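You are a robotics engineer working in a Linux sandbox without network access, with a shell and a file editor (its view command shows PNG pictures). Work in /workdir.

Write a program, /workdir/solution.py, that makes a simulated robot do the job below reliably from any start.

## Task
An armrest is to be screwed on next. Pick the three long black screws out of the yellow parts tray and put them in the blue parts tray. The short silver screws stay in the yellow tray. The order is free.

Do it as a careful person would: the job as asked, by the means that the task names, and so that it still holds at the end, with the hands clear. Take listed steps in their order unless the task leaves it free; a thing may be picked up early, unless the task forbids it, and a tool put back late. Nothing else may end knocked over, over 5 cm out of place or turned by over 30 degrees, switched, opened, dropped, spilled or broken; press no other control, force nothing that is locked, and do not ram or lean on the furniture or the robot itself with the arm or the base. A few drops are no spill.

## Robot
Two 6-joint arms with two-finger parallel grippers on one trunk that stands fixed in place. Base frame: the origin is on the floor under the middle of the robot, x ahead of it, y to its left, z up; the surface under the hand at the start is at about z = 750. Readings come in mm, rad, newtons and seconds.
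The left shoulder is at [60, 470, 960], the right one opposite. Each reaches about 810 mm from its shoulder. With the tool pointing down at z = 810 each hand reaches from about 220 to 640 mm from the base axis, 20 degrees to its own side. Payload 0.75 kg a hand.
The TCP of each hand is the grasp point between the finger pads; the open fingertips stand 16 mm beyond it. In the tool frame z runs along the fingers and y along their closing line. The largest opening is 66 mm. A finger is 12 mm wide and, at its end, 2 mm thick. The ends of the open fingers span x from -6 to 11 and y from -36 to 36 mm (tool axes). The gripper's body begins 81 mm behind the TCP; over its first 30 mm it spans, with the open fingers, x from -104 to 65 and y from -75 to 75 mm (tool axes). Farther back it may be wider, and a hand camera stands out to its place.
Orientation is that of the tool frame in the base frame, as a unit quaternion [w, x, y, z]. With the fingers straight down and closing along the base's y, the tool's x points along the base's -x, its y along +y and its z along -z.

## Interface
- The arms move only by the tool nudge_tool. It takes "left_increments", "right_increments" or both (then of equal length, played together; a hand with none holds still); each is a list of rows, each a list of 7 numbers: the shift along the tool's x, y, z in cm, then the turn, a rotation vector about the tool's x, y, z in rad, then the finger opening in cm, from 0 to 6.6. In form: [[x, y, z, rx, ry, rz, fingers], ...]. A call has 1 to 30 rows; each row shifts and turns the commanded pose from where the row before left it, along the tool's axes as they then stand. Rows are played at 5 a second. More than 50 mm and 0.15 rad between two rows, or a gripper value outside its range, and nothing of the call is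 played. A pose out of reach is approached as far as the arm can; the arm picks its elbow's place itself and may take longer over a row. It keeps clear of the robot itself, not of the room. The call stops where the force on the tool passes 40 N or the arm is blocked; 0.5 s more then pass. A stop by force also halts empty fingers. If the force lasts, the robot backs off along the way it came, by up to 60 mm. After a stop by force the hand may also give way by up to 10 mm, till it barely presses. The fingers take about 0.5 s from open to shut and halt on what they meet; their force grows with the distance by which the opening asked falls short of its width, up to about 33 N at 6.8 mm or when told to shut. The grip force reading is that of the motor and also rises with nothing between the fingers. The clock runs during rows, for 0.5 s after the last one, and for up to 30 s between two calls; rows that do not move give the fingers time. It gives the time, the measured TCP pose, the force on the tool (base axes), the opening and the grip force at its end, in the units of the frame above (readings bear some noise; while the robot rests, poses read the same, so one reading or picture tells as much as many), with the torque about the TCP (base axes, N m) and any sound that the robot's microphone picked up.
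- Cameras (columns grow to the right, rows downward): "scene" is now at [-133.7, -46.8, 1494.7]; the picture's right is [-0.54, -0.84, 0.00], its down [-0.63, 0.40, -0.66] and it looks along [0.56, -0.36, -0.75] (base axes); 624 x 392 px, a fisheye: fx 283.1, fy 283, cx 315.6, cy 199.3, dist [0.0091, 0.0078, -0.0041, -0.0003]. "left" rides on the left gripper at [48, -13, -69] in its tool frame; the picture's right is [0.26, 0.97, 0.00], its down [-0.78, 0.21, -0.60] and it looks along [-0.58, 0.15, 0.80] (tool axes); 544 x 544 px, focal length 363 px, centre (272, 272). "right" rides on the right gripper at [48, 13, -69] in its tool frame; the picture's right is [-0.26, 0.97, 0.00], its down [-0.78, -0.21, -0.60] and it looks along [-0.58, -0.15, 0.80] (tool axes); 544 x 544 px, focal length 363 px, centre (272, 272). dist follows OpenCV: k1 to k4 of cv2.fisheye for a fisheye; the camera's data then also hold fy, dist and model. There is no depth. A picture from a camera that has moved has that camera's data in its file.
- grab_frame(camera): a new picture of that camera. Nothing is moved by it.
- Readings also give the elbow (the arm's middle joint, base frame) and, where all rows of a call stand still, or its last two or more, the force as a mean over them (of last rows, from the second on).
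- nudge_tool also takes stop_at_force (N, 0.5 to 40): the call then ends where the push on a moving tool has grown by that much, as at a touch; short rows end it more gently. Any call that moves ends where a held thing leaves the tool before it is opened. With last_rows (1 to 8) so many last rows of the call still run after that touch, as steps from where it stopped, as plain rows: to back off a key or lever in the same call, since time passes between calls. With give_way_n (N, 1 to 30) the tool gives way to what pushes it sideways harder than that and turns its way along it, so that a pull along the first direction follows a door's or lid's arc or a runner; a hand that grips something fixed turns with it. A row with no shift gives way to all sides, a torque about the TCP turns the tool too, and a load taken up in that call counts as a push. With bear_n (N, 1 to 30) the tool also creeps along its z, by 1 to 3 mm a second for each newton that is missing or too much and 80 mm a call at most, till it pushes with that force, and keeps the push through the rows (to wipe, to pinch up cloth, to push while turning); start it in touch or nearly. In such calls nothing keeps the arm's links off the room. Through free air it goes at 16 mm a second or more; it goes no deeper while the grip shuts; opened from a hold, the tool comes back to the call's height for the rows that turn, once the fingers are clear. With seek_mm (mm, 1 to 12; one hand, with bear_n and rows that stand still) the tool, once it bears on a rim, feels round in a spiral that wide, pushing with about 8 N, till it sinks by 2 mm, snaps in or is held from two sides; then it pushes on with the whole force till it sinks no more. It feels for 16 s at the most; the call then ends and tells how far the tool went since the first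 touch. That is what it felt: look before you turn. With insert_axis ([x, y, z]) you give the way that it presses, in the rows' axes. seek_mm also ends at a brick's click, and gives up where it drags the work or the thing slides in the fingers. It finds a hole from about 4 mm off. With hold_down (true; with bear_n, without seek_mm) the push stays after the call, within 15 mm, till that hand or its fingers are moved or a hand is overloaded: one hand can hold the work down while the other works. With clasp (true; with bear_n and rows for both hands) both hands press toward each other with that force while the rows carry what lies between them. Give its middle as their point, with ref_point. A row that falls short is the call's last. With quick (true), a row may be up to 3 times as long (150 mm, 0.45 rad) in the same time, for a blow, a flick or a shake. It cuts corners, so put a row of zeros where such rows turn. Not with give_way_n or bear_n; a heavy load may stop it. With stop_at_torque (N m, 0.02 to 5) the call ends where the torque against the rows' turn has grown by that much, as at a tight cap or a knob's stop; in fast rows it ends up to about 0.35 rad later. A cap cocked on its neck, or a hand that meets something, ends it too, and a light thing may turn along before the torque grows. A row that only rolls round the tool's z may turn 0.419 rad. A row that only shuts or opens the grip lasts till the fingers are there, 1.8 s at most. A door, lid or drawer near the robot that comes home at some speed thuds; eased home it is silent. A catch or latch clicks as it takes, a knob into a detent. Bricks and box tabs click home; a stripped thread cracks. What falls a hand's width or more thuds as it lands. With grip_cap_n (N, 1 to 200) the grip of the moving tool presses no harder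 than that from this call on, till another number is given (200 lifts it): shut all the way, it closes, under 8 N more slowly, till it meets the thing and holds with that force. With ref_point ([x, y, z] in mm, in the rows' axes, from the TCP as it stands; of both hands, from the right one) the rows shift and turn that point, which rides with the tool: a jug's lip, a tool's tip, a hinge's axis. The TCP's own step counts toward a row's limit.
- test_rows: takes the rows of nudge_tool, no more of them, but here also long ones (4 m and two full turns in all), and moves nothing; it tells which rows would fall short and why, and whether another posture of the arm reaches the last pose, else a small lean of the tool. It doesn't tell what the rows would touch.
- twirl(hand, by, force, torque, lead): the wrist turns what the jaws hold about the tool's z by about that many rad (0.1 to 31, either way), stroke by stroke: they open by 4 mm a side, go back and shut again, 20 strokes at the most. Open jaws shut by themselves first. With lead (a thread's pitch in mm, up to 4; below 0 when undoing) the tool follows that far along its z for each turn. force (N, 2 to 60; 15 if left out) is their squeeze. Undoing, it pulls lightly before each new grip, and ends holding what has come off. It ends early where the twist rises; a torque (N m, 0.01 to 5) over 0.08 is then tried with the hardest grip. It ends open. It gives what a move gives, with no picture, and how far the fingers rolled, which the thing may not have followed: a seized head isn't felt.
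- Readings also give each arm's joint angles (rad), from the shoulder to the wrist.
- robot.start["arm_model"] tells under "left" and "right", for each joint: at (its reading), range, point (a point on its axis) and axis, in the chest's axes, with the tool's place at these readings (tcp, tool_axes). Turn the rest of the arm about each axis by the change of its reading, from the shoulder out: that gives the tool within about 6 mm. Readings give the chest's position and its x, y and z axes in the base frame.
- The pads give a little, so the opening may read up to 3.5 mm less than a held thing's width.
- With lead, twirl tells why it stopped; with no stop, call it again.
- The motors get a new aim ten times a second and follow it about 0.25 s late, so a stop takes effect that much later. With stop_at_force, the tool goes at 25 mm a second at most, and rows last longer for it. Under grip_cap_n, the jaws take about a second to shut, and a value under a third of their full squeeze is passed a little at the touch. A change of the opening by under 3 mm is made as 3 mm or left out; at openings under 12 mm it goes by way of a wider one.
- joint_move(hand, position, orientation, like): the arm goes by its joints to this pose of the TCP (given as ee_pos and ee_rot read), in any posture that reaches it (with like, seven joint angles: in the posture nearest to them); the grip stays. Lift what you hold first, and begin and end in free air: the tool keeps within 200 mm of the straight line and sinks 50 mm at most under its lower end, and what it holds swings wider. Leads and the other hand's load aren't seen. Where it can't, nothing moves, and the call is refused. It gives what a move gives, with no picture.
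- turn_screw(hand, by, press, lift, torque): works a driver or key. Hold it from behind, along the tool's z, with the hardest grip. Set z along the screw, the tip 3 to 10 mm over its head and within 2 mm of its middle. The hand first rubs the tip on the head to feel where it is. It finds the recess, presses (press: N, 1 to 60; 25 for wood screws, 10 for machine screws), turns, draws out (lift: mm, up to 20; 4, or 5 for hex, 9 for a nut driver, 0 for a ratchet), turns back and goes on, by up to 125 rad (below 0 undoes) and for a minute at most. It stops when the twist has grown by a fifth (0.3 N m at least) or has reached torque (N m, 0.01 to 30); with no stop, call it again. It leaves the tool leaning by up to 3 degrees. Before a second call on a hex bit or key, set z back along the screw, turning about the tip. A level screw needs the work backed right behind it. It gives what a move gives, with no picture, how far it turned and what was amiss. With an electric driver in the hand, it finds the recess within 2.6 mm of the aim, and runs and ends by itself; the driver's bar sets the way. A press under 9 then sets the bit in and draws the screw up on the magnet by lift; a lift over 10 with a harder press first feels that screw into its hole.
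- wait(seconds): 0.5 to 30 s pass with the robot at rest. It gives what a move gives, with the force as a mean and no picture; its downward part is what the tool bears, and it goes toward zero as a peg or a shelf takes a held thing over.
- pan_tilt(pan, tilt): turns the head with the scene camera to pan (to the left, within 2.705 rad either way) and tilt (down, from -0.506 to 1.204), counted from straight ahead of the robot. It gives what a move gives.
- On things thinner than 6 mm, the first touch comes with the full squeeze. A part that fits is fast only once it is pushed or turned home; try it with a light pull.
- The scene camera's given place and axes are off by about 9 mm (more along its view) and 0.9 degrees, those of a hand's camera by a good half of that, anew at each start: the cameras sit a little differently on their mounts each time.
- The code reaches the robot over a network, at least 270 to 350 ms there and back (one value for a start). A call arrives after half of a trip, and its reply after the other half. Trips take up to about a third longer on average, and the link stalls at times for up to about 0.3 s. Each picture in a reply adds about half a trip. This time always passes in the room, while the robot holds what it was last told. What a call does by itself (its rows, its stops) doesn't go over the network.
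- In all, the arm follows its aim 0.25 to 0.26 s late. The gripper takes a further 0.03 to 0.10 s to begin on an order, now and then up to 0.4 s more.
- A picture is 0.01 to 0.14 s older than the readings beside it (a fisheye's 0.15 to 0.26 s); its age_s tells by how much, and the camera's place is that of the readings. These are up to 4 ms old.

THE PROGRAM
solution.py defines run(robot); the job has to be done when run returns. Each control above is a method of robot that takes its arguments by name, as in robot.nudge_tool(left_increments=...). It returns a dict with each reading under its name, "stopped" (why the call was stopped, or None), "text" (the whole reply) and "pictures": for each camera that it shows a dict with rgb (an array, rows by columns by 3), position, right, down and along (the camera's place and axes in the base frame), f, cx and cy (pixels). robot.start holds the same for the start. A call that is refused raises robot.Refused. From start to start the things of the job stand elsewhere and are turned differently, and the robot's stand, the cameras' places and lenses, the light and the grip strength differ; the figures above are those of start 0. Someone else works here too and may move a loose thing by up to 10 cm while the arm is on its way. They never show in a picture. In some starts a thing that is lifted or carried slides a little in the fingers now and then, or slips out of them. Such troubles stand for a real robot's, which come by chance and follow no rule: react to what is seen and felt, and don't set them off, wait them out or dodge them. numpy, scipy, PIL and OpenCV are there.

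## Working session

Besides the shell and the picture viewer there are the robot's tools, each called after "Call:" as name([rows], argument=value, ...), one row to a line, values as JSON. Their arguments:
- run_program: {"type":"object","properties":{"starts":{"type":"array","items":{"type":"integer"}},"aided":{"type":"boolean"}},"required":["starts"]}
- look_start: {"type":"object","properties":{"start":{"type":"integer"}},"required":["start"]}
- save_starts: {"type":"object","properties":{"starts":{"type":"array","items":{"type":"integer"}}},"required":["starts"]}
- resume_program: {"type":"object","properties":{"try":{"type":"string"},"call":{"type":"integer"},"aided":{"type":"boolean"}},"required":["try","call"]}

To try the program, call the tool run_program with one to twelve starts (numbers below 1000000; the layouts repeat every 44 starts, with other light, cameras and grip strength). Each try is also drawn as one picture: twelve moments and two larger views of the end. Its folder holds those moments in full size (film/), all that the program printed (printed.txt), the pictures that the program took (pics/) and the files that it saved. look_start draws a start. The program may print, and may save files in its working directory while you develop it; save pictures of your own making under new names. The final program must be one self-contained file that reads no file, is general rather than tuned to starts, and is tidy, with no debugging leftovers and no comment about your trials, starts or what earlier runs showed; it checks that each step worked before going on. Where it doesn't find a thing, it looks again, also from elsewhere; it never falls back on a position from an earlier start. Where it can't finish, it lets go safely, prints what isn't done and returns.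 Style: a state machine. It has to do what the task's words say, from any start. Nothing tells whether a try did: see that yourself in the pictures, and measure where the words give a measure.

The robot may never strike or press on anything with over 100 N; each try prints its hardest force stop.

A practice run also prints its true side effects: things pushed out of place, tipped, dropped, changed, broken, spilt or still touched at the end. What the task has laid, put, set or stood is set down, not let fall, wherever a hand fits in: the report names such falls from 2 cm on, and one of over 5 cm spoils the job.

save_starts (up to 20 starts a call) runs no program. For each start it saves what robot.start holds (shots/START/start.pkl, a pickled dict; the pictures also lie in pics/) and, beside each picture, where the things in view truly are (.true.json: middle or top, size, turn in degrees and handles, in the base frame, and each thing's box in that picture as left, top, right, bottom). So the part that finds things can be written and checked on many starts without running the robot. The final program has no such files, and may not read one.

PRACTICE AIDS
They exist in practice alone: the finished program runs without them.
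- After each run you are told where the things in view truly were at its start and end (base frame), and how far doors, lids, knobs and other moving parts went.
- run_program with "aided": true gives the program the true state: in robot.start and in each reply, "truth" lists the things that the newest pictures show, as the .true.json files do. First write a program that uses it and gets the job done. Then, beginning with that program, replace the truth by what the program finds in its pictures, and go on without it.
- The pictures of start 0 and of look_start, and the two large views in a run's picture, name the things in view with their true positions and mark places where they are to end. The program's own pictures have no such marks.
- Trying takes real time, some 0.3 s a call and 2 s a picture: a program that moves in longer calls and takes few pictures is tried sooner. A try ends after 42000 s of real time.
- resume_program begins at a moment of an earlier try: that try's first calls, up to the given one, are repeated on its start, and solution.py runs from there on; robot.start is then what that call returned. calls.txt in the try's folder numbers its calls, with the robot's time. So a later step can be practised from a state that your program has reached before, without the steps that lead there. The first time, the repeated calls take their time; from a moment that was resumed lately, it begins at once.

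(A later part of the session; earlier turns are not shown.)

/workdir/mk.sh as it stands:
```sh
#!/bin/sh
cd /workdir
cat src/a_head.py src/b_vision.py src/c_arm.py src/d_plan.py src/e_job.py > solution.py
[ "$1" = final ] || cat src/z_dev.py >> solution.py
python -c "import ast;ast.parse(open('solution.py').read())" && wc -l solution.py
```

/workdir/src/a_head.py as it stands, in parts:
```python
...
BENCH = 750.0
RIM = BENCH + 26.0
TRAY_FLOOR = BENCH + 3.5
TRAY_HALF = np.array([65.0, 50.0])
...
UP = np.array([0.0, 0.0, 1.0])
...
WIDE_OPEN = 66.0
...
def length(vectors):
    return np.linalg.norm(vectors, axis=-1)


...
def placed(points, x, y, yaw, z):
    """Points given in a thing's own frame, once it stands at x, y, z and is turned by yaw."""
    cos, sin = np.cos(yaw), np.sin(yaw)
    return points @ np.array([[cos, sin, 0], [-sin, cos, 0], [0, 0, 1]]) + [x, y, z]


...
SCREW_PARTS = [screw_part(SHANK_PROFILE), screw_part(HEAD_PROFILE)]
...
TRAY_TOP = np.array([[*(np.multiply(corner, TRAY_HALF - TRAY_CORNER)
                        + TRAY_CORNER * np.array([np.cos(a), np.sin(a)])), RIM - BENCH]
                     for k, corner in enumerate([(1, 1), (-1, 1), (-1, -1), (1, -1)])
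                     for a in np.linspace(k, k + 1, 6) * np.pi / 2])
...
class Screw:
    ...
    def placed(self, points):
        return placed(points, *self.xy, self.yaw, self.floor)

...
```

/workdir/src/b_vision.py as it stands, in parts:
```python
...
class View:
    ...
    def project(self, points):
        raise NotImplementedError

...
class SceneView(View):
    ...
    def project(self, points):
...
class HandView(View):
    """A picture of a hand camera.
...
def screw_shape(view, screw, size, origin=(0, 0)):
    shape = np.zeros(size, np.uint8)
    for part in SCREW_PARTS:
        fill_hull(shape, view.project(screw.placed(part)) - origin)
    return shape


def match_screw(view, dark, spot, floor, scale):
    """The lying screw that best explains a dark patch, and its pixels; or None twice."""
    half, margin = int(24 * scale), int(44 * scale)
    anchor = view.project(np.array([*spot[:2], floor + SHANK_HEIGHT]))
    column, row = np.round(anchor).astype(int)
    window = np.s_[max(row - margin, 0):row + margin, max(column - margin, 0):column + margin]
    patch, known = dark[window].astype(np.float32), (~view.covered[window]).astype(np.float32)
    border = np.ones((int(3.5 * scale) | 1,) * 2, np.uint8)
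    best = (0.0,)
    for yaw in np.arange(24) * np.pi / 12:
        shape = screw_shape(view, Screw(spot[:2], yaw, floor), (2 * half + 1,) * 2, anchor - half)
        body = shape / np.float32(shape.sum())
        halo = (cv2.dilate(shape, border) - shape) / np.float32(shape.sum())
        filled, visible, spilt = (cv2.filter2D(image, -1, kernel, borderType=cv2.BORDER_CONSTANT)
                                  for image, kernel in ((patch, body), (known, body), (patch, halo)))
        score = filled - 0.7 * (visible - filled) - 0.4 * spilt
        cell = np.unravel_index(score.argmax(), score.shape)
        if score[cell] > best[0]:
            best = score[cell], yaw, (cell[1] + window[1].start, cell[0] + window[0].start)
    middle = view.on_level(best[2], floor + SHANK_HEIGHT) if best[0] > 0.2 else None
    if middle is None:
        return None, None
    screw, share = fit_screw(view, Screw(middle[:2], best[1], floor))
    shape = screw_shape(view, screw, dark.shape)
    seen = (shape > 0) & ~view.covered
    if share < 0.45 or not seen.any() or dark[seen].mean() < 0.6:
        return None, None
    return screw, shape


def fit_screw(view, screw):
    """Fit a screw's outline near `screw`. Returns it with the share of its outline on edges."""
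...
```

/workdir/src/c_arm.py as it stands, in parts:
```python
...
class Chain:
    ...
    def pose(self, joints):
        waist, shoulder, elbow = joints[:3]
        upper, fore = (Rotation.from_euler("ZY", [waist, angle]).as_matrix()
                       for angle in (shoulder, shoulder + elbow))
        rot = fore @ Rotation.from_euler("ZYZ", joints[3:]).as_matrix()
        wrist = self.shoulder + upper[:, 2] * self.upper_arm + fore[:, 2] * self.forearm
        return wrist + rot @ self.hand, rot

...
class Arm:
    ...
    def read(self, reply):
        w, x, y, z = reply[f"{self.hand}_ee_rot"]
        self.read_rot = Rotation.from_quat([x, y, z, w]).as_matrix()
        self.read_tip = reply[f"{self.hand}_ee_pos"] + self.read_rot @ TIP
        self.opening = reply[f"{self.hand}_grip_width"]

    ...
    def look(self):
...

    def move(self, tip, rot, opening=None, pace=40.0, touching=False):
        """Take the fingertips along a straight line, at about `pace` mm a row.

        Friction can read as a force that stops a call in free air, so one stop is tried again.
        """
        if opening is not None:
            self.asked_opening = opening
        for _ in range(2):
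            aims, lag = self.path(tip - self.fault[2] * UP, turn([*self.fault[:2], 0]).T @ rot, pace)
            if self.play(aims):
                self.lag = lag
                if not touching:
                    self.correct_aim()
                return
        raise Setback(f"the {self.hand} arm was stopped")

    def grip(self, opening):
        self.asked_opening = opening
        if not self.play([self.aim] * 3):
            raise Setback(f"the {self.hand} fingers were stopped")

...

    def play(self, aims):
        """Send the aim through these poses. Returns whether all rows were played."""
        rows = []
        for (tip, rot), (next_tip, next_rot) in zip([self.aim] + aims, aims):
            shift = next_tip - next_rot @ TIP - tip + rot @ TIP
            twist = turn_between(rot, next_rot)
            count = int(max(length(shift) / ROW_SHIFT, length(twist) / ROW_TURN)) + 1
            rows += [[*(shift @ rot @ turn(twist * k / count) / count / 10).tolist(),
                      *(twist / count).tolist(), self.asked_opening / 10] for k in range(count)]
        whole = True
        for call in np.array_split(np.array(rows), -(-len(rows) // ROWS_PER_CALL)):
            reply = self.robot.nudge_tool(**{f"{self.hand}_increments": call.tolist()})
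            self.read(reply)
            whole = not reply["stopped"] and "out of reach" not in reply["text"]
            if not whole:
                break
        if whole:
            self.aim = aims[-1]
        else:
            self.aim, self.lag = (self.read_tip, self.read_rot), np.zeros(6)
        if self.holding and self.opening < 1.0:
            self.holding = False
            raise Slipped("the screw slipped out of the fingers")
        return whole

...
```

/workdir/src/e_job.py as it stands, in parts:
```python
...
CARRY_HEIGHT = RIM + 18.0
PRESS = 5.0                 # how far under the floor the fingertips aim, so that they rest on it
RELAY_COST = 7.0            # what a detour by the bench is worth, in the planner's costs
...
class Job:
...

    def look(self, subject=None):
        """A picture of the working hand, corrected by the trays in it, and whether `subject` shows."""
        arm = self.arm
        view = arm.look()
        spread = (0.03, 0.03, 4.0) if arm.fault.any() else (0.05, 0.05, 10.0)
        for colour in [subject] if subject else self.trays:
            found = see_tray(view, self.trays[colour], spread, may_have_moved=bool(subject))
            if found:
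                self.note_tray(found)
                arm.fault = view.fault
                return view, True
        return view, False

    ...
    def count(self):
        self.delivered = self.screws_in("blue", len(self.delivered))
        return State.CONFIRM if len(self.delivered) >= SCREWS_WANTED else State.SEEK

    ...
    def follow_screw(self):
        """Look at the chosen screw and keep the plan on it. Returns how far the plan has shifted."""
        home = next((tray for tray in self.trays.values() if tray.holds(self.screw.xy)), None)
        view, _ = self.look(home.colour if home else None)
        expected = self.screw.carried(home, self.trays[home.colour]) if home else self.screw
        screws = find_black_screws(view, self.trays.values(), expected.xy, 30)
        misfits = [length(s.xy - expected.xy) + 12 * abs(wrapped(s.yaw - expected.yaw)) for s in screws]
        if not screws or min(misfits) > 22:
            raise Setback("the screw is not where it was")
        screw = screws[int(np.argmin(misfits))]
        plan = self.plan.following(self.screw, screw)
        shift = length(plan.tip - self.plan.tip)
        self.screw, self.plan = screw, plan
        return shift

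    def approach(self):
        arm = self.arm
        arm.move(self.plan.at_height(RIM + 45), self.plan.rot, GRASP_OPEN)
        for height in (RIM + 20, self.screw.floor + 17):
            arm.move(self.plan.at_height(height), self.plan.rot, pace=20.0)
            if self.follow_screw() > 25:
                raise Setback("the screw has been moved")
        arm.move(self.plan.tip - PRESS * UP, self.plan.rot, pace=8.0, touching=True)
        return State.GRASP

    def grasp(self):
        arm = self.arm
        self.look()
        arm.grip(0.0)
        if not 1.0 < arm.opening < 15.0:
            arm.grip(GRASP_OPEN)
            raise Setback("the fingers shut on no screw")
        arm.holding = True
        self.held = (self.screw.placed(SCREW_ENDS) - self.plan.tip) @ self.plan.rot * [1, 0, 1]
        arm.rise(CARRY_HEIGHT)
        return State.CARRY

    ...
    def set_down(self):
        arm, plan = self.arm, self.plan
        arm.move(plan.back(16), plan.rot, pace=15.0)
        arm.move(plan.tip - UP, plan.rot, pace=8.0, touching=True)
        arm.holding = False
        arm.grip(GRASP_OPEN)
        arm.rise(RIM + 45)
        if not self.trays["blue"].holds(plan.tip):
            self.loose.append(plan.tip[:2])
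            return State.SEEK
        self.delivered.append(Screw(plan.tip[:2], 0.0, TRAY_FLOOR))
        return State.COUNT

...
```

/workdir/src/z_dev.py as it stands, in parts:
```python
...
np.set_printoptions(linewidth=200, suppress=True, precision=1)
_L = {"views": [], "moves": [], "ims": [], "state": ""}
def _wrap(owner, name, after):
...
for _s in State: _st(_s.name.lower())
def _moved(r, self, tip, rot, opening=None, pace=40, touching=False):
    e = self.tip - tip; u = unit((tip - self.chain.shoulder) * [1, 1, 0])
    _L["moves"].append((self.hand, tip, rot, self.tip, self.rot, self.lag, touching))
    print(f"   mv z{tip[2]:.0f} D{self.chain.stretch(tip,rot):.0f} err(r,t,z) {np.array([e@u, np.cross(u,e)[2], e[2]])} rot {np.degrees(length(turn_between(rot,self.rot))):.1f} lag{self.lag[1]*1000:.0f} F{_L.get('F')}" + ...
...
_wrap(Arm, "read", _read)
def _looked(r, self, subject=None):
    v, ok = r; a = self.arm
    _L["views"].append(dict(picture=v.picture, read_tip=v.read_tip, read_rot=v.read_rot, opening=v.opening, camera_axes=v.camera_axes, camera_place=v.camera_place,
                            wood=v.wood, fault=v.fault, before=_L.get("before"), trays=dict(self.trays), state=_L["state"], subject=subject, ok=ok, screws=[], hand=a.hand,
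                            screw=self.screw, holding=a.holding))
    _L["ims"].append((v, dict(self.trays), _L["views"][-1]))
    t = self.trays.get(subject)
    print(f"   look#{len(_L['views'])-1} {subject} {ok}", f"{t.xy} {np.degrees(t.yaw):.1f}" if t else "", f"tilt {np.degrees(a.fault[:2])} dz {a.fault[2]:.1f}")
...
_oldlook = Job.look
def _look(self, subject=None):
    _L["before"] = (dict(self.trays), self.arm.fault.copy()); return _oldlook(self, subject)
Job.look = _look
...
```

```bash
cd /workdir && cat > rp.py <<'EOF'
# offline replay helpers
import sys,pickle,time,json,glob
exec(''.join(open(f'src/{f}.py').read() for f in('a_head','b_vision','c_arm','d_plan')))
np.set_printoptions(linewidth=200,suppress=True,precision=2)
class A: pass
def unplain(x):
    if isinstance(x,tuple) and len(x)==2 and x[0] in('Tray','Screw'): return globals()[x[0]](**x[1])
    if isinstance(x,dict): return {k:unplain(v) for k,v in x.items()}
    if isinstance(x,list): return [unplain(v) for v in x]
    return x
def load(run): return unplain(pickle.load(open(f'{run}/log.pkl','rb')))
def mkview(r,fault=None):
    a=A();a.__dict__.update(r);a.fault=r['fault'] if fault is None else fault
    return HandView(r['picture'],a)
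def draw(v,trays,screws,k=1):
    im=cv2.resize(v.picture['rgb'][...,::-1],None,fx=k,fy=k,interpolation=cv2.INTER_CUBIC)
    f=lambda P:np.clip((v.project(P)*k+(k-1)/2)*8,-1e5,1e5).astype(np.int32)
    for t in trays: cv2.polylines(im,[f(placed(TRAY_TOP,*t.xy,t.yaw,BENCH))],True,(0,0,255),1,cv2.LINE_AA,3)
    for s in screws:
        for p in SCREW_PARTS: cv2.polylines(im,[cv2.convexHull(f(s.placed(p)))],True,(0,255,0),1,cv2.LINE_AA,3)
    return im
EOF
cat > t8.py <<'EOF'
exec(open('rp.py').read())
L=load('runs/007_start7');ims=[]
for i in (0,7,2,4,16,19):
    r=L['views'][i];v=mkview(r)
    for s in r['screws']:
        sh=screw_shape(v,s,v.value.shape);seen=(sh>0)&~v.covered
        core=(cv2.erode(sh,np.ones((3,3)))>0)&~v.covered
        print(i,s.xy,'dark',np.percentile(v.darkness[core],[25,50,75]),'rgb',np.median(v.picture['rgb'][core],0),'share',round(fit_screw(v,s)[1],2))
    s=r['screws'][-1];c=v.project(s.placed(np.zeros(3))).astype(int)
    im=np.pad(v.picture['rgb'][...,::-1],((60,60),(60,60),(0,0)))[c[1]:c[1]+120,c[0]:c[0]+120]
    ims.append(cv2.resize(im,None,fx=2.5,fy=2.5))
cv2.imwrite('a.png',np.hstack(ims))
EOF
python t8.py
```

```text
0 [404.88 -51.68] dark [-0.37 -0.28 -0.23] rgb [51. 39. 27.] share 0.66
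7 [ 308.49 -109.02] dark [-0.22 -0.13 -0.07] rgb [ 6. 10. 20.] share 1.0
7 [407.7  -59.28] dark [-0.32 -0.24 -0.18] rgb [46. 37. 25.] share 0.68
7 [426.03 -78.75] dark [-0.29 -0.23 -0.18] rgb [44. 34. 24.] share 0.65
7 [444.2  -98.34] dark [-0.28 -0.23 -0.19] rgb [44. 34. 23.] share 0.83
2 [457.5   -9.62] dark [-0.25 -0.15 -0.07] rgb [25. 18.  7.] share 1.0
2 [477.49 -48.96] dark [-0.26 -0.17 -0.12] rgb [30. 26. 12.] share 1.0
2 [425.41 -40.8 ] dark [-0.27 -0.17 -0.08] rgb [27. 21. 11.] share 1.0
4 [478.06 -45.81] dark [-0.17 -0.13 -0.1 ] rgb [24. 17.  7.] share 0.99
16 [429.93 -17.49] dark [-0.18 -0.12 -0.09] rgb [23. 18.  9.] share 0.71
19 [300.64 -43.12] dark [-0.22 -0.13 -0.08] rgb [10. 13. 20.] share 0.92
19 [291.34 -71.86] dark [-0.22 -0.14 -0.07] rgb [ 6. 11. 23.] share 1.0
19 [ 307.94 -108.25] dark [-0.24 -0.17 -0.12] rgb [14. 21. 28.] share 1.0
```

View /workdir/a.png

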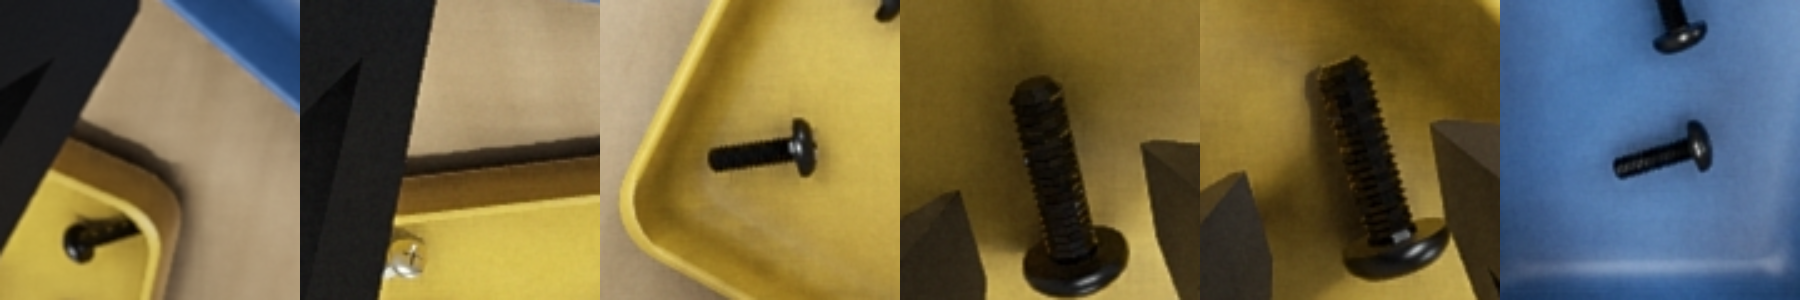

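```bash
cd /workdir && python - <<'EOF'
def sub(f,*pairs):
    s=open(f).read()
    for a,b in zip(pairs[::2],pairs[1::2]):
        assert s.count(a)==1,(f,a,s.count(a)); s=s.replace(a,b)
    open(f,'w').write(s)
sub('src/a_head.py',"TRAY_FLOOR = BENCH + 3.5","TRAY_FLOOR = BENCH + 4.0")
sub('src/b_vision.py',"""    if share < 0.45 or not seen.any() or dark[seen].mean() < 0.6:
        return None, None
    return screw, shape
""","""    if share < 0.45 or seen.sum() < 0.4 * shape.sum() + 1 or dark[seen].mean() < 0.6:
        return None, None
    inner = cv2.dilate(shape, border)
    around = (cv2.dilate(inner, border) > inner) & ~view.covered
    lighter = view.value[around] + 4 > 1.9 * (np.median(view.value[seen]) + 4)
    return (screw, shape) if lighter.sum() > 0.7 * around.sum() else (None, None)
""")
sub('src/c_arm.py','''    def move(self, tip, rot, opening=None, pace=40.0, touching=False):
        """Take the fingertips along a straight line, at about `pace` mm a row.

        Friction can read as a force that stops a call in free air, so one stop is tried again.
        """''','''    def move(self, tip, rot, opening=None, pace=40.0, press=0.0):
        """Take the fingertips along a straight line, at about `pace` mm a row.

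        With `press` the shoulder then aims so many mm lower, so that they come to rest on what is
        there. Friction can read as a force that stops a call, so one stop is tried again.
        """''',"""            if self.play(aims):
                self.lag = lag
                if not touching:
""","""            if press:
                joints = self.chain.joints(*aims[-1])
                lower = np.array([0, press / length((tip - self.chain.shoulder)[:2]), 0, 0, 0, 0])
                aims, lag = aims + [self.chain.pose(joints + lower)] * 2, lag - lower
            if self.play(aims):
                self.lag = lag
                if not press:
""","""        self.asked_opening = opening
        if not self.play([self.aim] * 3):
""","""        \"\"\"Open or shut the fingers in steps, since they may slide on what they rest on.\"\"\"
        steps = np.linspace(self.opening, opening, int(abs(opening - self.opening) / 3.2) + 1)[1:]
        self.asked_opening = opening
        if not self.play([self.aim] * (len(steps) + 2), [*steps.clip(0, WIDE_OPEN), opening, opening]):
""",'''    def play(self, aims):
        """Send the aim through these poses. Returns whether all rows were played."""
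        rows = []
        for (tip, rot), (next_tip, next_rot) in zip([self.aim] + aims, aims):
''','''    def play(self, aims, openings=None):
        """Send the aim through these poses. Returns whether all rows were played."""
        rows, openings = [], openings or [self.asked_opening] * len(aims)
        for (tip, rot), (next_tip, next_rot), opening in zip([self.aim] + aims, aims, openings):
''',"self.asked_opening / 10] for k","opening / 10] for k")
sub('src/e_job.py',"PRESS = 5.0 ","PRESS = 2.5 ","arm.move(self.plan.tip - PRESS * UP, self.plan.rot, pace=8.0, touching=True)","arm.move(self.plan.tip, self.plan.rot, pace=8.0, press=PRESS)",
"arm.move(plan.tip - UP, plan.rot, pace=8.0, touching=True)","arm.move(plan.tip + UP, plan.rot, pace=8.0, press=1.0)",
"    def look(self, subject=None):","    def look(self, subject=None, may_have_moved=True):","may_have_moved=bool(subject))","may_have_moved and bool(subject))",
"view, _ = self.look(home.colour if home else None)","view, _ = self.look(home.colour if home else None, may_have_moved=False)",
"""        self.look()
        arm.grip(0.0)""","""        try:
            self.follow_screw()
            print("   offset", (self.plan.tip - arm.tip) @ arm.rot, "dz", (arm.tip - self.plan.tip)[2].round(1))
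        except Setback:
            print("   offset unseen")
        arm.grip(0.0)""")
sub('src/z_dev.py',"pace=40, touching=False):","pace=40, press=0):\n    touching = press","def _looked(r, self, subject=None):","def _looked(r, self, subject=None, may_have_moved=True):",
"def _look(self, subject=None):","def _look(self, *a, **k):","_oldlook(self, subject)","_oldlook(self, *a, **k)",
'_L = {"views"','import builtins as _bi\ndef print(*a):\n    with open("dbg.txt", "a") as f: _bi.print(*a, file=f)\n    if str(a[0]).startswith(("RESULT", "Setback", "Not done", "Traceback")): _bi.print(*a)\n_L = {"views"')
open('ed.py','w').write('''def sub(f,*pairs):
    s=open(f).read()
    for a,b in zip(pairs[::2],pairs[1::2]):
        assert s.count(a)==1,(f,a,s.count(a)); s=s.replace(a,b)
    open(f,'w').write(s)
''')
EOF
./mk.sh
```

```text
1249 solution.py
```

Call:
run_program(starts=[1,3,5,9,10,19])

```text
start 1: the program ran to its end; ended at 179 s after 78 calls; force stops 0; side effects: none; picture: runs/008_start1/film.png
truly, at the start (base frame, mm): parts tray middle [392.0, -81.0, 763.0], turned -157.0 degrees; long screw middle [480.0, 16.0, 759.0], turned -61.0 degrees; parts tray middle [525.0, 2.0, 763.0], turned -45.0 degrees
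truly, at the end (base frame, mm): long screw middle [412.0, -72.0, 759.0], turned -122.0 degrees; parts tray middle [395.0, -77.0, 763.0], turned -157.0 degrees; long screw middle [382.0, -104.0, 759.0], turned -61.0 degrees; long screw middle [373.0, -64.0, 759.0], turned -6.0 degrees
truly, parts that move: spares drawer slides from 0 (shut) to 360 (open) mm: 0 at the start, 0 to 0 on the way, 0 at the end
RESULT done True setbacks 0 t 178.6

start 3: the program ran to its end; ended at 1286 s after 914 calls; force stops 0; side effects: spare screw was pushed out of place; screw tray was pushed out of place; spare screw was pushed out of place; spare screw was dropped, not set down; long screw was let fall 5 cm into its place; picture: runs/008_start3/film.png
truly, at the start (base frame, mm): parts tray middle [426.0, -180.0, 763.0], turned -119.0 degrees; parts tray middle [608.0, 85.0, 763.0], turned -45.0 degrees
truly, at the end (base frame, mm): parts tray middle [425.0, -182.0, 763.0], turned -118.0 degrees; long screw middle [373.0, -52.0, 765.0], turned -172.0 degrees; parts tray middle [372.0, -106.0, 778.0], turned -118.0 degrees; short screw middle [356.0, -66.0, 762.0], turned 177.0 degrees; short screw middle [367.0, -50.0, 762.0], turned -154.0 degrees
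truly, parts that move: spares drawer slides from 0 (shut) to 360 (open) mm: 0 at the start, 0 to 0 on the way, 0 at the end; third swivel hood of the base turns from 0 (shut) to 360 (open) degrees: -0 at the start, -0 to -0 on the way, -0 at the end; third twin wheel of the base turns from 0 (shut) to 360 (open) degrees: 0 at the start, 0 to 0 on the way, 0 at the end; fourth swivel hood of the base turns from 0 (shut) to 360 (open) degrees: -0 at the start, -0 to -0 on the way, -0 at the end; fourth twin wheel of the base turns from 0 (shut) to 360 (open) degrees: 0 at the start, 0 to 0 on the way, 0 at the end; fifth swivel hood of the base turns from 0 (shut) to 360 (open) degrees: -0 at the start, -0 to -0 on the way, -0 at the end; fifth twin wheel of the base turns from 0 (shut) to 360 (open) degrees: -0 at the start, -0 to -0 on the way, -0 at the end
Setback: the screw is not where it was.
Setback: the left fingers were stopped.
Setback: the fingers shut on no screw.
Setback: the left fingers were stopped.
Setback: no screw is within reach.
Setback: the blue tray does not show under the hand.
Setback: the blue tray does not show under the hand.
Setback: the blue tray does not show under the hand.
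Setback: the blue tray does not show under the hand.
Setback: the blue tray does not show under the hand.
Setback: the blue tray does not show under the hand.
Setback: the blue tray does not show under the hand.
Setback: the blue tray does not show under the hand.
Setback: the blue tray does not show under the hand.
Setback: the blue tray does not show under the hand.
Setback: the blue tray does not show under the hand.
Setback: the blue tray does not show under the hand.
Setback: the blue tray does not show under the hand.
Setback: the blue tray does not show under the hand.
Setback: the blue tray does not show under the hand.
Setback: the blue tray does not show under the hand.
Not done: 1 of 3 black screws are in the blue tray.
RESULT done False setbacks 21 t 1286.0

start 5: the program ran to its end; ended at 228 s after 101 calls; force stops 0; side effects: none; picture: runs/008_start5/film.png
truly, at the start (base frame, mm): long screw middle [574.0, -6.0, 759.0], turned -108.0 degrees; parts tray middle [409.0, -92.0, 763.0], turned -66.0 degrees; long screw middle [543.0, -37.0, 759.0], turned -61.0 degrees; long screw middle [595.0, -41.0, 759.0], turned -14.0 degrees; parts tray middle [588.0, -51.0, 763.0], turned -45.0 degrees; short screw middle [605.0, -87.0, 759.0], turned -138.0 degrees; short screw middle [631.0, -65.0, 759.0], turned 175.0 degrees
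truly, at the end (base frame, mm): long screw middle [386.0, -80.0, 759.0], turned -90.0 degrees; parts tray middle [409.0, -91.0, 763.0], turned -66.0 degrees; long screw middle [415.0, -47.0, 759.0], turned -48.0 degrees; long screw middle [421.0, -107.0, 759.0], turned 131.0 degrees
truly, parts that move: spares drawer slides from 0 (shut) to 360 (open) mm: 0 at the start, 0 to 0 on the way, 0 at the end; third swivel hood of the base turns from 0 (shut) to 360 (open) degrees: -0 at the start, -0 to -0 on the way, -0 at the end; fifth swivel hood of the base turns from 0 (shut) to 360 (open) degrees: -0 at the start, -0 to -0 on the way, -0 at the end; third twin wheel of the base turns from 0 (shut) to 360 (open) degrees: 0 at the start, 0 to 0 on the way, 0 at the end; fourth swivel hood of the base turns from 0 (shut) to 360 (open) degrees: -0 at the start, -0 to -0 on the way, -0 at the end
Setback: the fingers shut on no screw.
Setback: the fingers shut on no screw.
Setback: the screw slipped out of the fingers.
RESULT done True setbacks 3 t 228.2

start 9: the program ran to its end; ended at 324 s after 137 calls; force stops 0; side effects: none; picture: runs/008_start9/film.png
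truly, at the start (base frame, mm): long screw middle [428.0, 168.0, 759.0], turned -63.0 degrees; parts tray middle [526.0, -143.0, 763.0], turned -77.0 degrees; long screw middle [428.0, 124.0, 759.0], turned -16.0 degrees; long screw middle [468.0, 157.0, 759.0], turned 31.0 degrees; parts tray middle [470.0, 146.0, 763.0], turned 0.0 degrees; short screw middle [510.0, 166.0, 759.0], turned -140.0 degrees; short screw middle [507.0, 132.0, 759.0], turned -93.0 degrees; spares drawer middle [485.0, 290.0, 625.0], slid to 0.0 (shut 0.0, open 360.0); castor middle [611.0, 472.0, 776.0], turned 80.0 degrees; third swivel hood of the base middle [637.0, 478.0, 776.0], turned to -0.0 degrees (shut 0.0, open 360.0)
truly, at the end (base frame, mm): parts tray middle [523.0, -142.0, 763.0], turned -76.0 degrees; long screw middle [533.0, -179.0, 759.0], turned 20.0 degrees; parts tray middle [473.0, 151.0, 763.0], turned 0.0 degrees; short screw middle [513.0, 173.0, 759.0], turned -117.0 degrees; third swivel hood of the base middle [637.0, 478.0, 776.0], turned to -0.0 degrees (shut 0.0, open 360.0); short screw middle [510.0, 135.0, 759.0], turned -92.0 degrees; third twin wheel of the base middle [656.0, 482.0, 776.0], turned to 0.0 degrees (shut 0.0, open 360.0); spares drawer middle [485.0, 290.0, 625.0], slid to 0.0 (shut 0.0, open 360.0)
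truly, parts that move: spares drawer slides from 0 (shut) to 360 (open) mm: 0 at the start, 0 to 0 on the way, 0 at the end; third swivel hood of the base turns from 0 (shut) to 360 (open) degrees: -0 at the start, -0 to -0 on the way, -0 at the end; third twin wheel of the base turns from 0 (shut) to 360 (open) degrees: 0 at the start, 0 to 0 on the way, 0 at the end; fourth swivel hood of the base turns from 0 (shut) to 360 (open) degrees: -0 at the start, -0 to -0 on the way, -0 at the end; fourth twin wheel of the base turns from 0 (shut) to 360 (open) degrees: 0 at the start, 0 to 0 on the way, 0 at the end; fifth swivel hood of the base turns from 0 (shut) to 360 (open) degrees: -0 at the start, -0 to -0 on the way, -0 at the end
RESULT done True setbacks 0 t 323.9

start 10: the program ran to its end; ended at 190 s after 78 calls; force stops 0; side effects: none; picture: runs/008_start10/film.png
truly, at the start (base frame, mm): long screw middle [670.0, 207.0, 759.0], turned -108.0 degrees; parts tray middle [474.0, -14.0, 763.0], turned -110.0 degrees; long screw middle [639.0, 176.0, 759.0], turned -61.0 degrees; long screw middle [691.0, 171.0, 759.0], turned -14.0 degrees
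truly, at the end (base frame, mm): parts tray middle [476.0, -13.0, 763.0], turned -110.0 degrees; long screw middle [464.0, 27.0, 759.0], turned -52.0 degrees; long screw middle [484.0, 5.0, 759.0], turned -58.0 degrees
truly, parts that move: spares drawer slides from 0 (shut) to 360 (open) mm: 0 at the start, 0 to 0 on the way, 0 at the end; third swivel hood of the base turns from 0 (shut) to 360 (open) degrees: -0 at the start, -0 to -0 on the way, -0 at the end; third twin wheel of the base turns from 0 (shut) to 360 (open) degrees: 0 at the start, 0 to 0 on the way, 0 at the end; fourth swivel hood of the base turns from 0 (shut) to 360 (open) degrees: -0 at the start, -0 to -0 on the way, -0 at the end; fourth twin wheel of the base turns from 0 (shut) to 360 (open) degrees: 0 at the start, 0 to 0 on the way, 0 at the end
RESULT done True setbacks 0 t 189.8

start 19: the program ran to its end; ended at 173 s after 72 calls; force stops 0; side effects: none; picture: runs/008_start19/film.png
truly, at the start (base frame, mm): long screw middle [546.0, 22.0, 759.0], turned -108.0 degrees; parts tray middle [407.0, -97.0, 763.0], turned 76.0 degrees; long screw middle [567.0, -14.0, 759.0], turned -14.0 degrees; parts tray middle [561.0, -23.0, 763.0], turned -45.0 degrees; short screw middle [577.0, -60.0, 759.0], turned -138.0 degrees; short screw middle [603.0, -37.0, 759.0], turned 175.0 degrees
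truly, at the end (base frame, mm): long screw middle [384.0, -106.0, 759.0], turned -113.0 degrees; parts tray middle [409.0, -94.0, 763.0], turned 76.0 degrees; long screw middle [391.0, -71.0, 759.0], turned -61.0 degrees; long screw middle [425.0, -117.0, 759.0], turned 1.0 degrees
truly, parts that move: spares drawer slides from 0 (shut) to 360 (open) mm: 0 at the start, 0 to 0 on the way, 0 at the end; third swivel hood of the base turns from 0 (shut) to 360 (open) degrees: -0 at the start, -0 to -0 on the way, -0 at the end; third twin wheel of the base turns from 0 (shut) to 360 (open) degrees: 0 at the start, 0 to 0 on the way, 0 at the end
RESULT done True setbacks 0 t 172.9
```

```bash
cd /workdir && grep -v "^   mv z10" runs/008_start3/dbg.txt | head -125 | cut -c1-170 | tail -112
```

```text
   look#2 yellow True [606.6  84.2] -46.5 tilt [1.6 0.4] dz -0.4
      screws [612.1  92.1] 40
   mv z771 D554 err(r,t,z) [ 0.5  0.2 -0.1] rot 0.4 lag-2 F[-17  12   5]
   look#3 yellow True [607.7  84.1] -46.3 tilt [1.4 0.4] dz -0.6
      screws [612.7  92.3] 40
   mv z758 D563 err(r,t,z) [2.2 0.4 3.7] rot 0.7 lag-6 F[-20  16   8] TOUCH
== grasp left t=41 
   look#4 yellow True [612.5  81.9] -46.7 tilt [1.4 0.4] dz -0.6
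      screws [617.5  90. ] 39
   offset [-0.1  1.2  4.8] dz 3.6
   grip 0.0 -> 4.1 z 759.6 F[ 7 -7  5]
   mv z794 D543 err(r,t,z) [-0.5  0.6 -2.9] rot 0.7 lag38 F[ 20 -16  -8]
== carry left t=46 
   mv z794 D560 err(r,t,z) [-2.   1.  -3.7] rot 0.6 lag-2 F[-12  22   4]
   look#5 blue True [ 424.7 -181. ] 61.6 tilt [0.8 0.9] dz -1.7
== set_down left t=53 cost 9.5 tip [ 416.6 -155.6  766.3] lean 40 side -13 D 585 roll -0.4
   mv z779 D574 err(r,t,z) [-1.2  1.4 -2. ] rot 0.2 lag-2 F[-12  22   5]
   mv z767 D585 err(r,t,z) [0.1 0.2 0.8] rot 0.4 lag-3 F[-12  22   5] TOUCH
   grip 18.0 -> 17.8 z 768.1 F[-9 15  0]
   mv z821 D541 err(r,t,z) [-0.8 -0.3 -1.5] rot 0.5 lag38 F[ 14 -23  -6]
== count left t=62 
   mv z868 D566 err(r,t,z) [-0.1 -0.8  2.3] rot 0.5 lag-2 F[-12  24   0]
   look#6 blue True [ 421.9 -182.8] 61.1 tilt [0.7 0. ] dz -1.4
      screws [ 429. -162.] 133
== seek left t=69 
   mv z874 D557 err(r,t,z) [-2.6 -2.6 -0.4] rot 0.7 lag-2 F[-20  15  -2]
   look#7 yellow True [612.2  79.2] -46.4 tilt [ 0.5 -0.2] dz -1.7
      screws [565.8  94.9] -7 [597.4 126.5] -54
== approach left t=73 cost 7.5 tip [599.1 124.3 755.4] lean 16 side -0 D 582 roll -2.7
   mv z821 D568 err(r,t,z) [ 0.6  1.8 -0.3] rot 0.4 lag-2 F[-25  13   0]
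   mv z796 D573 err(r,t,z) [-0.3 -0.1 -0.5] rot 0.3 lag-2 F[-22  14   4]
   look#8 yellow True [611.7  80. ] -46.5 tilt [0.3 1.1] dz -2.8
      screws [596.4 127.4] -53
   mv z771 D576 err(r,t,z) [ 0.9 -0.9 -0.9] rot 0.5 lag-2 F[-19  12   5]
   look#9 yellow True [612.1  80.5] -46.6 tilt [0.8 0.7] dz -2.0
      screws [596.9 128.1] -54
   mv z755 D580 err(r,t,z) [ 2.8 -1.   1.6] rot 0.7 lag-6 F[-8  3  6] TOUCH
== grasp left t=84 
   look#10 yellow True [612.8  80.4] -46.6 tilt [0.8 0.7] dz -2.0
      screws
   offset unseen
   grip 0.0 -> 11.3 z 756.3 F[ 15 -10   4]
   mv z794 D572 err(r,t,z) [-1.8 -0.1 -3.4] rot 0.6 lag38 F[ 26 -16  -5]
== carry left t=89 
   mv z794 D572 err(r,t,z) [-0.9  1.  -3. ] rot 0.4 lag38 F[ 24 -16  -6]
== relay left t=91 
   mv z794 D531 err(r,t,z) [-1.4  2.6 -0.3] rot 0.5 lag19 F[-5 10 -4]
   look#11 None False  tilt [0.8 0.7] dz -2.0
== set_down left t=95 cost 0.4 tip [367.   -2.4 752.8] lean 8 side -5 D 534 roll -2.0
   mv z769 D532 err(r,t,z) [0.1 1.  0.6] rot 0.4 lag-2 F[-10  15   5]
   mv z754 D534 err(r,t,z) [ 2.  -0.5 -1.3] rot 0.2 lag-4 F[-11  17   5] TOUCH
   grip 18.0 -> 18.4 z 751.9 F[-11  18   3]
   mv z821 D532 err(r,t,z) [-2.1  2.2 -1.8] rot 0.5 lag38 F[  6 -10  -7]
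== seek left t=104 
   mv z880 D539 err(r,t,z) [-1.2  0.4 -1.7] rot 0.4 lag38 F[-1  1 -9]
   look#12 None False  tilt [0.8 0.7] dz -2.0
      screws [367.   -0.2] -122
   mv z876 D545 err(r,t,z) [ 1.3 -0.1  5.7] rot 0.4 lag-2 F[-11 -18  -2]
   camera [-5.6 -2.6  5.7]
   look#13 None True  tilt [-6.1  2.1] dz 16.4
      screws [369.2 -10.5] -120
== approach right t=116 cost 0.1 tip [369.  -10.4 750.5] lean 4 side 3 D 550 roll -0.1
   mv z821 D553 err(r,t,z) [ 0.5 -1.2 -0.3] rot 0.6 lag-2 F[2 4 5]
   mv z796 D551 err(r,t,z) [-0.2  1.1  0.5] rot 0.3 lag-2 F[2 2 4]
   look#14 None False  tilt [-6.1  2.1] dz 16.4
      screws [375.    5.3] -119
   mv z767 D566 err(r,t,z) [0.6 0.5 2.4] rot 0.4 lag-2 F[-12 -18   5]
   look#15 None False  tilt [-6.1  2.1] dz 16.4
      screws
Setback: the screw is not where it was.
== count right t=123 
   mv z821 D571 err(r,t,z) [-0.1 -3.  -1.5] rot 0.4 lag38 F[ 6  9 -7]
   mv z882 D451 err(r,t,z) [ 0.1 -1.3  1.6] rot 0.7 lag38 F[13 10 -4]
   look#16 blue True [ 423.6 -182.9] 62.2 tilt [-0.3 -0.4] dz 1.2
      screws [ 430.2 -161.7] 131
== seek right t=129 
   mv z871 D566 err(r,t,z) [-0.9 -0.1 -2.8] rot 0.3 lag-2 F[-16 -18   0]
   look#17 yellow True [609.5  75.2] -44.4 tilt [-4.3 -0.2] dz 0.5
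      screws [563.9  90. ] -4
   mv z870 D562 err(r,t,z) [-2.  -1.4 -3.4] rot 0.7 lag38 F[ 7  6 -5]
   look#18 yellow True [607.5  77.8] -46.0 tilt [-1.   1.4] dz 0.0
      screws [563.6  96.6] -8
   mv z874 D555 err(r,t,z) [ 0.8 -0.6 -1.6] rot 0.5 lag-2 F[-19  16  -1]
   look#19 yellow True [611.7  79.3] -46.4 tilt [ 0.3 -0.2] dz -1.5
      screws [565.3  95.1] -7
   mv z880 D552 err(r,t,z) [-1.6 -0.5 -3.8] rot 0.5 lag38 F[ 24 -15  -1]
   look#20 yellow True [612.4  81.7] -46.6 tilt [1.6 0.4] dz -2.2
      screws [565.8  97.1] -6
== approach left t=186 cost 9.8 tip [564.4  94.9 755.3] lean 12 side -4 D 587 roll -0.3
   mv z821 D578 err(r,t,z) [-0.8 -1.1 -1.9] rot 0.2 lag-2 F[-18  14   2]
   mv z796 D580 err(r,t,z) [-0.5  2.9  1. ] rot 0.3 lag-2 F[-22  15   3]
   look#21 yellow True [611.5  80.7] -46.3 tilt [0.7 0.9] dz -0.3
      screws [566.   95.9] -6
   mv z771 D584 err(r,t,z) [-0.8 -0.8  0.5] rot 0.1 lag-2 F[-20  15   4]
   look#22 yellow True [610.9  83.2] -46.0 tilt [0.3 3.4] dz 4.8
      screws [569.9  95.4] -7
   mv z755 D591 err(r,t,z) [ 3.7 -0.2  6.6] rot 1.1 lag-6 F[-19  15  11] TOUCH
== grasp left t=204 
   look#23 yellow True [614.5  82.2] -45.8 tilt [2.1 5.2] dz 8.0
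      screws [576.5  94.3] -8
   offset [-1.8  2.9  9.7] dz 9.4
   STOP stopped in row 3 (left hand): the held thing left the tool; the commanded pose is now the measured one
Setback: the left fingers were stopped.
== count left t=207 
   mv z821 D594 err(r,t,z) [ 0.9 -0.3  4.7] rot 0.5 lag38 F[ 25 -19  -5]
   mv z865 D563 err(r,t,z) [1.1 1.5 7.3] rot 1.1 lag-2 F[-2  6  4]
   look#24 blue True [ 422.1 -182.5] 61.1 tilt [ 0.3 -0.1] dz -1.2
      screws [ 429.2 -161.7] 133
== seek left t=214 
   mv z874 D558 err(r,t,z) [-0.6 -0.8  1.1] rot 0.3 lag-2 F[-21  15  -2]
   look#25 yellow True [612.   74.2] -45.2 tilt [ 0.5 -0.4] dz -2.1
      screws [567.6 100.7] -3
```

View /workdir/runs/008_start3/ov0.jpg

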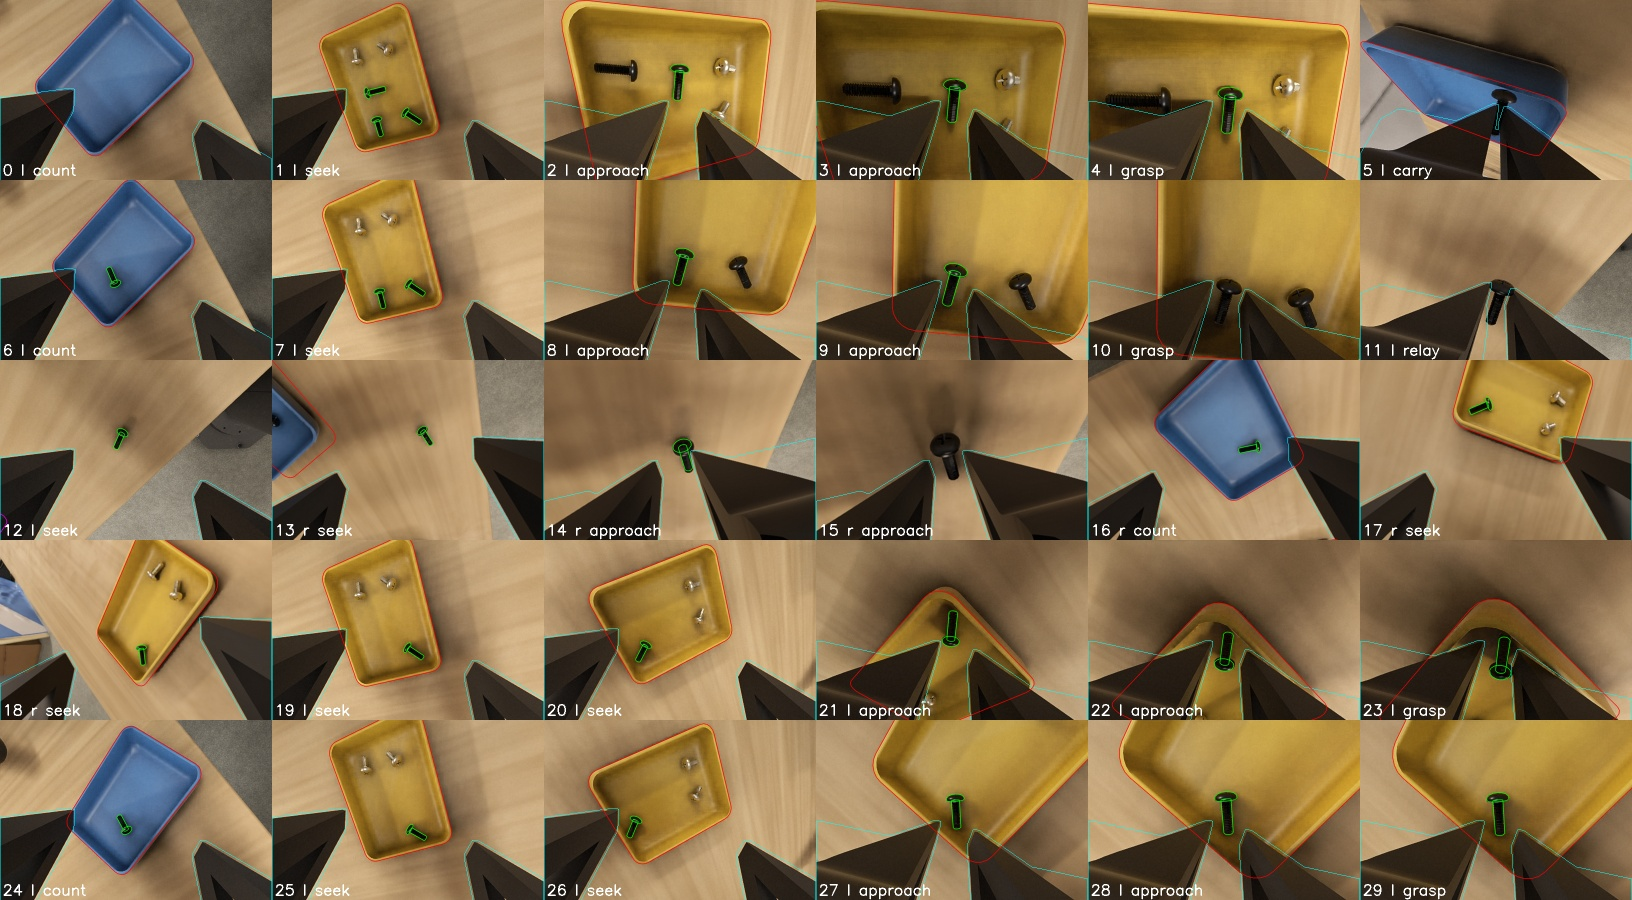

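```bash
cd /workdir && grep -v "^   mv z10" runs/008_start3/dbg.txt | sed -n 126,235p | grep -v "^   mv z8" | cut -c1-150
```

```text
   look#26 yellow True [612.5  75.8] -45.4 tilt [1.4 0.4] dz -2.4
      screws [568. 102.] -3
== approach left t=232 cost 14.5 tip [568.6 101.  756.8] lean 24 side -17 D 586 roll 2.6
   mv z796 D581 err(r,t,z) [2.7 1.9 2. ] rot 0.6 lag-2 F[-4  2  4]
   look#27 yellow True [610.7  73.5] -45.6 tilt [ 1.5 -1.2] dz 0.8
      screws [566.4 100.4] -3
   mv z771 D582 err(r,t,z) [ 0.3 -1.6  3.9] rot 0.5 lag-2 F[-21  18   6]
   look#28 yellow True [613.6  71.9] -45.6 tilt [ 1.3 -0.7] dz 1.4
      screws [569.2  99. ] -3
   mv z757 D588 err(r,t,z) [ 7.4 -1.9 18.2] rot 1.8 lag-6 F[-4  0 17] TOUCH
== grasp left t=244 
   look#29 yellow True [627.6  68.2] -46.1 tilt [ 1.4 -0.7] dz 1.6
      screws [583.4  95.7] -4
   offset [ 1.3  0.2 20.6] dz 18.3
   grip 0.0 -> 0.0 z 762.9 F[ 10 -11   9]
   grip 18.0 -> 17.9 z 765.7 F[ 13 -12   1]
Setback: the fingers shut on no screw.
== locate left t=250 
== count left t=263 
   look#30 blue True [ 422.5 -181.9] 61.2 tilt [0.8 0.2] dz -1.4
      screws [ 429.6 -161.1] 133
   look#31 blue True [ 425.2 -181.2] 61.1 tilt [ 1.3 -0.6] dz -3.5
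      screws [ 431.9 -161.1] 132
== seek left t=287 
   look#32 yellow True [617.5  77.1] -48.3 tilt [1.4 0.3] dz -2.1
      screws [574.2 105.6] -4
   look#33 yellow True [616.8  75. ] -47.8 tilt [-0.1  0. ] dz -2.0
      screws [573.7 103.6] -4
== approach left t=305 cost 17.2 tip [576.4 105.6 757.1] lean 28 side -13 D 555 roll 2.6
   mv z796 D542 err(r,t,z) [-0.3  1.6  0. ] rot 0.4 lag-2 F[-15  14   4]
   look#34 yellow True [615.2  75.1] -48.5 tilt [ 0.8 -1.1] dz 0.5
      screws [572.3 104.1] -5
   mv z771 D549 err(r,t,z) [ 1.9 -2.3  5.6] rot 0.6 lag-2 F[-17  14   7]
   look#35 yellow True [619.8  72.4] -48.7 tilt [ 0.8 -0.5] dz 0.8
      screws [576.8 101.5] -4
   mv z757 D560 err(r,t,z) [ 9.9 -2.8 19.3] rot 2.0 lag-6 F[-17  13  17] TOUCH
== grasp left t=328 
   look#36 yellow False [619.8  72.4] -48.7 tilt [ 0.8 -0.5] dz 0.8
      screws [594.7  94.6] -6
   offset [ 0.1 -0.7 22.4] dz 19.3
   grip 0.0 -> 0.0 z 771.5 F[ 8 -8 12]
   STOP time_s: 334.0
left_ee_pos: [577.4, 99.5, 783.7]
left_ee_rot: [-0.062, 0.947, -0.2, 0.245]
left_ft_force: [-1.6, 1.1, 1.4]
left_mean force: [-2.65, 2.23, 0.96]
left_ft_torque: [-0.02, 0.05, 0.05]
left_grip_width: 4.0
left_gripper_force: 0.2
left_joint angles: [0.728, 1.002, 0.0, 0.956, -0.468, 0.857,
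Setback: the left fingers were stopped.
== count left t=334 
   look#37 blue True [ 423.6 -182.2] 61.1 tilt [ 1.  -0.1] dz -2.6
      screws [ 430.5 -161.5] 132
== seek left t=340 
   look#38 yellow True [616.9  85.3] -46.9 tilt [1.4 0.2] dz -2.0
      screws [570.7 116.9] 34
   look#39 yellow True [616.   83.1] -46.4 tilt [ 0.  -0.2] dz -1.9
      screws [570.1 114.8] 33
Setback: no screw is within reach.
== count left t=359 
   look#40 blue True [ 422.3 -182.3] 61.0 tilt [ 0.9 -0.2] dz -1.2
      screws [ 429.5 -161.5] 133
== seek left t=364 
   look#41 yellow True [616.1  83.3] -46.6 tilt [ 0.3 -0.2] dz -1.5
      screws [570.2 115.1] 33
   look#42 yellow True [616.7  85.7] -46.8 tilt [1.6 0.4] dz -2.3
      screws [570.3 117.1] 33
== approach left t=382 cost 26.0 tip [569.8 114.7 756.3] lean 20 side -9 D 588 roll -1.7
   mv z796 D583 err(r,t,z) [-1.8 -0.9  0. ] rot 0.5 lag-2 F[-20  17   2]
   look#43 yellow True [616.1  85.6] -46.8 tilt [ 0.6 -0.5] dz 2.9
      screws [569.7 116.8] 34
   mv z771 D585 err(r,t,z) [ 0.4 -0.8  0.2] rot 0.2 lag-2 F[-23  20   3]
   look#44 yellow True [618.9  77.9] -46.5 tilt [ 0.9 -1.3] dz -5.1
      screws [569.6 110.5] 33
   mv z756 D590 err(r,t,z) [ 0.7  1.9 -2.7] rot 0.2 lag-6 F[-17  14   4] TOUCH
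== grasp left t=402 
   look#45 yellow False [618.9  77.9] -46.5 tilt [ 0.9 -1.3] dz -5.1
      screws [567.1 106.3] 44
   offset [ 5.4 -0.9 -4.6] dz -2.9
   grip 0.0 -> 1.9 z 754.6 F[-19  16   3]
   mv z794 D588 err(r,t,z) [-0.7  1.2 -5.8] rot 0.4 lag38 F[ 26 -22  -7]
== carry left t=408 
   mv z794 D587 err(r,t,z) [-3.2  1.4 -6.1] rot 0.5 lag38 F[ 28 -24  -5]
   mv z794 D561 err(r,t,z) [-1.5  1.5 -4.3] rot 0.6 lag-2 F[-13  18   6]
   look#46 blue False [ 422.3 -182.3] 61.0 tilt [ 0.9 -1.3] dz -5.1
   mv z794 D561 err(r,t,z) [-1.6 -0.2 -3.3] rot 0.6 lag21 F[-3  5 -3]
   look#47 blue False [ 422.3 -182.3] 61.0 tilt [ 0.9 -1.3] dz -5.1
   mv z794 D561 err(r,t,z) [1.2 1.3 2.1] rot 0.4 lag38 F[  8 -11  -6]
   look#48 blue False [ 422.3 -182.3] 61.0 tilt [ 0.9 -1.3] dz -5.1
   mv z794 D561 err(r,t,z) [-2.   1.5 -4.1] rot 0.5 lag38 F[ 17 -21  -8]
   look#49 blue False [ 422.3 -182.3] 61.0 tilt [ 0.9 -1.3] dz -5.1
Setback: the blue tray does not show under the hand.
== carry left t=456 
```

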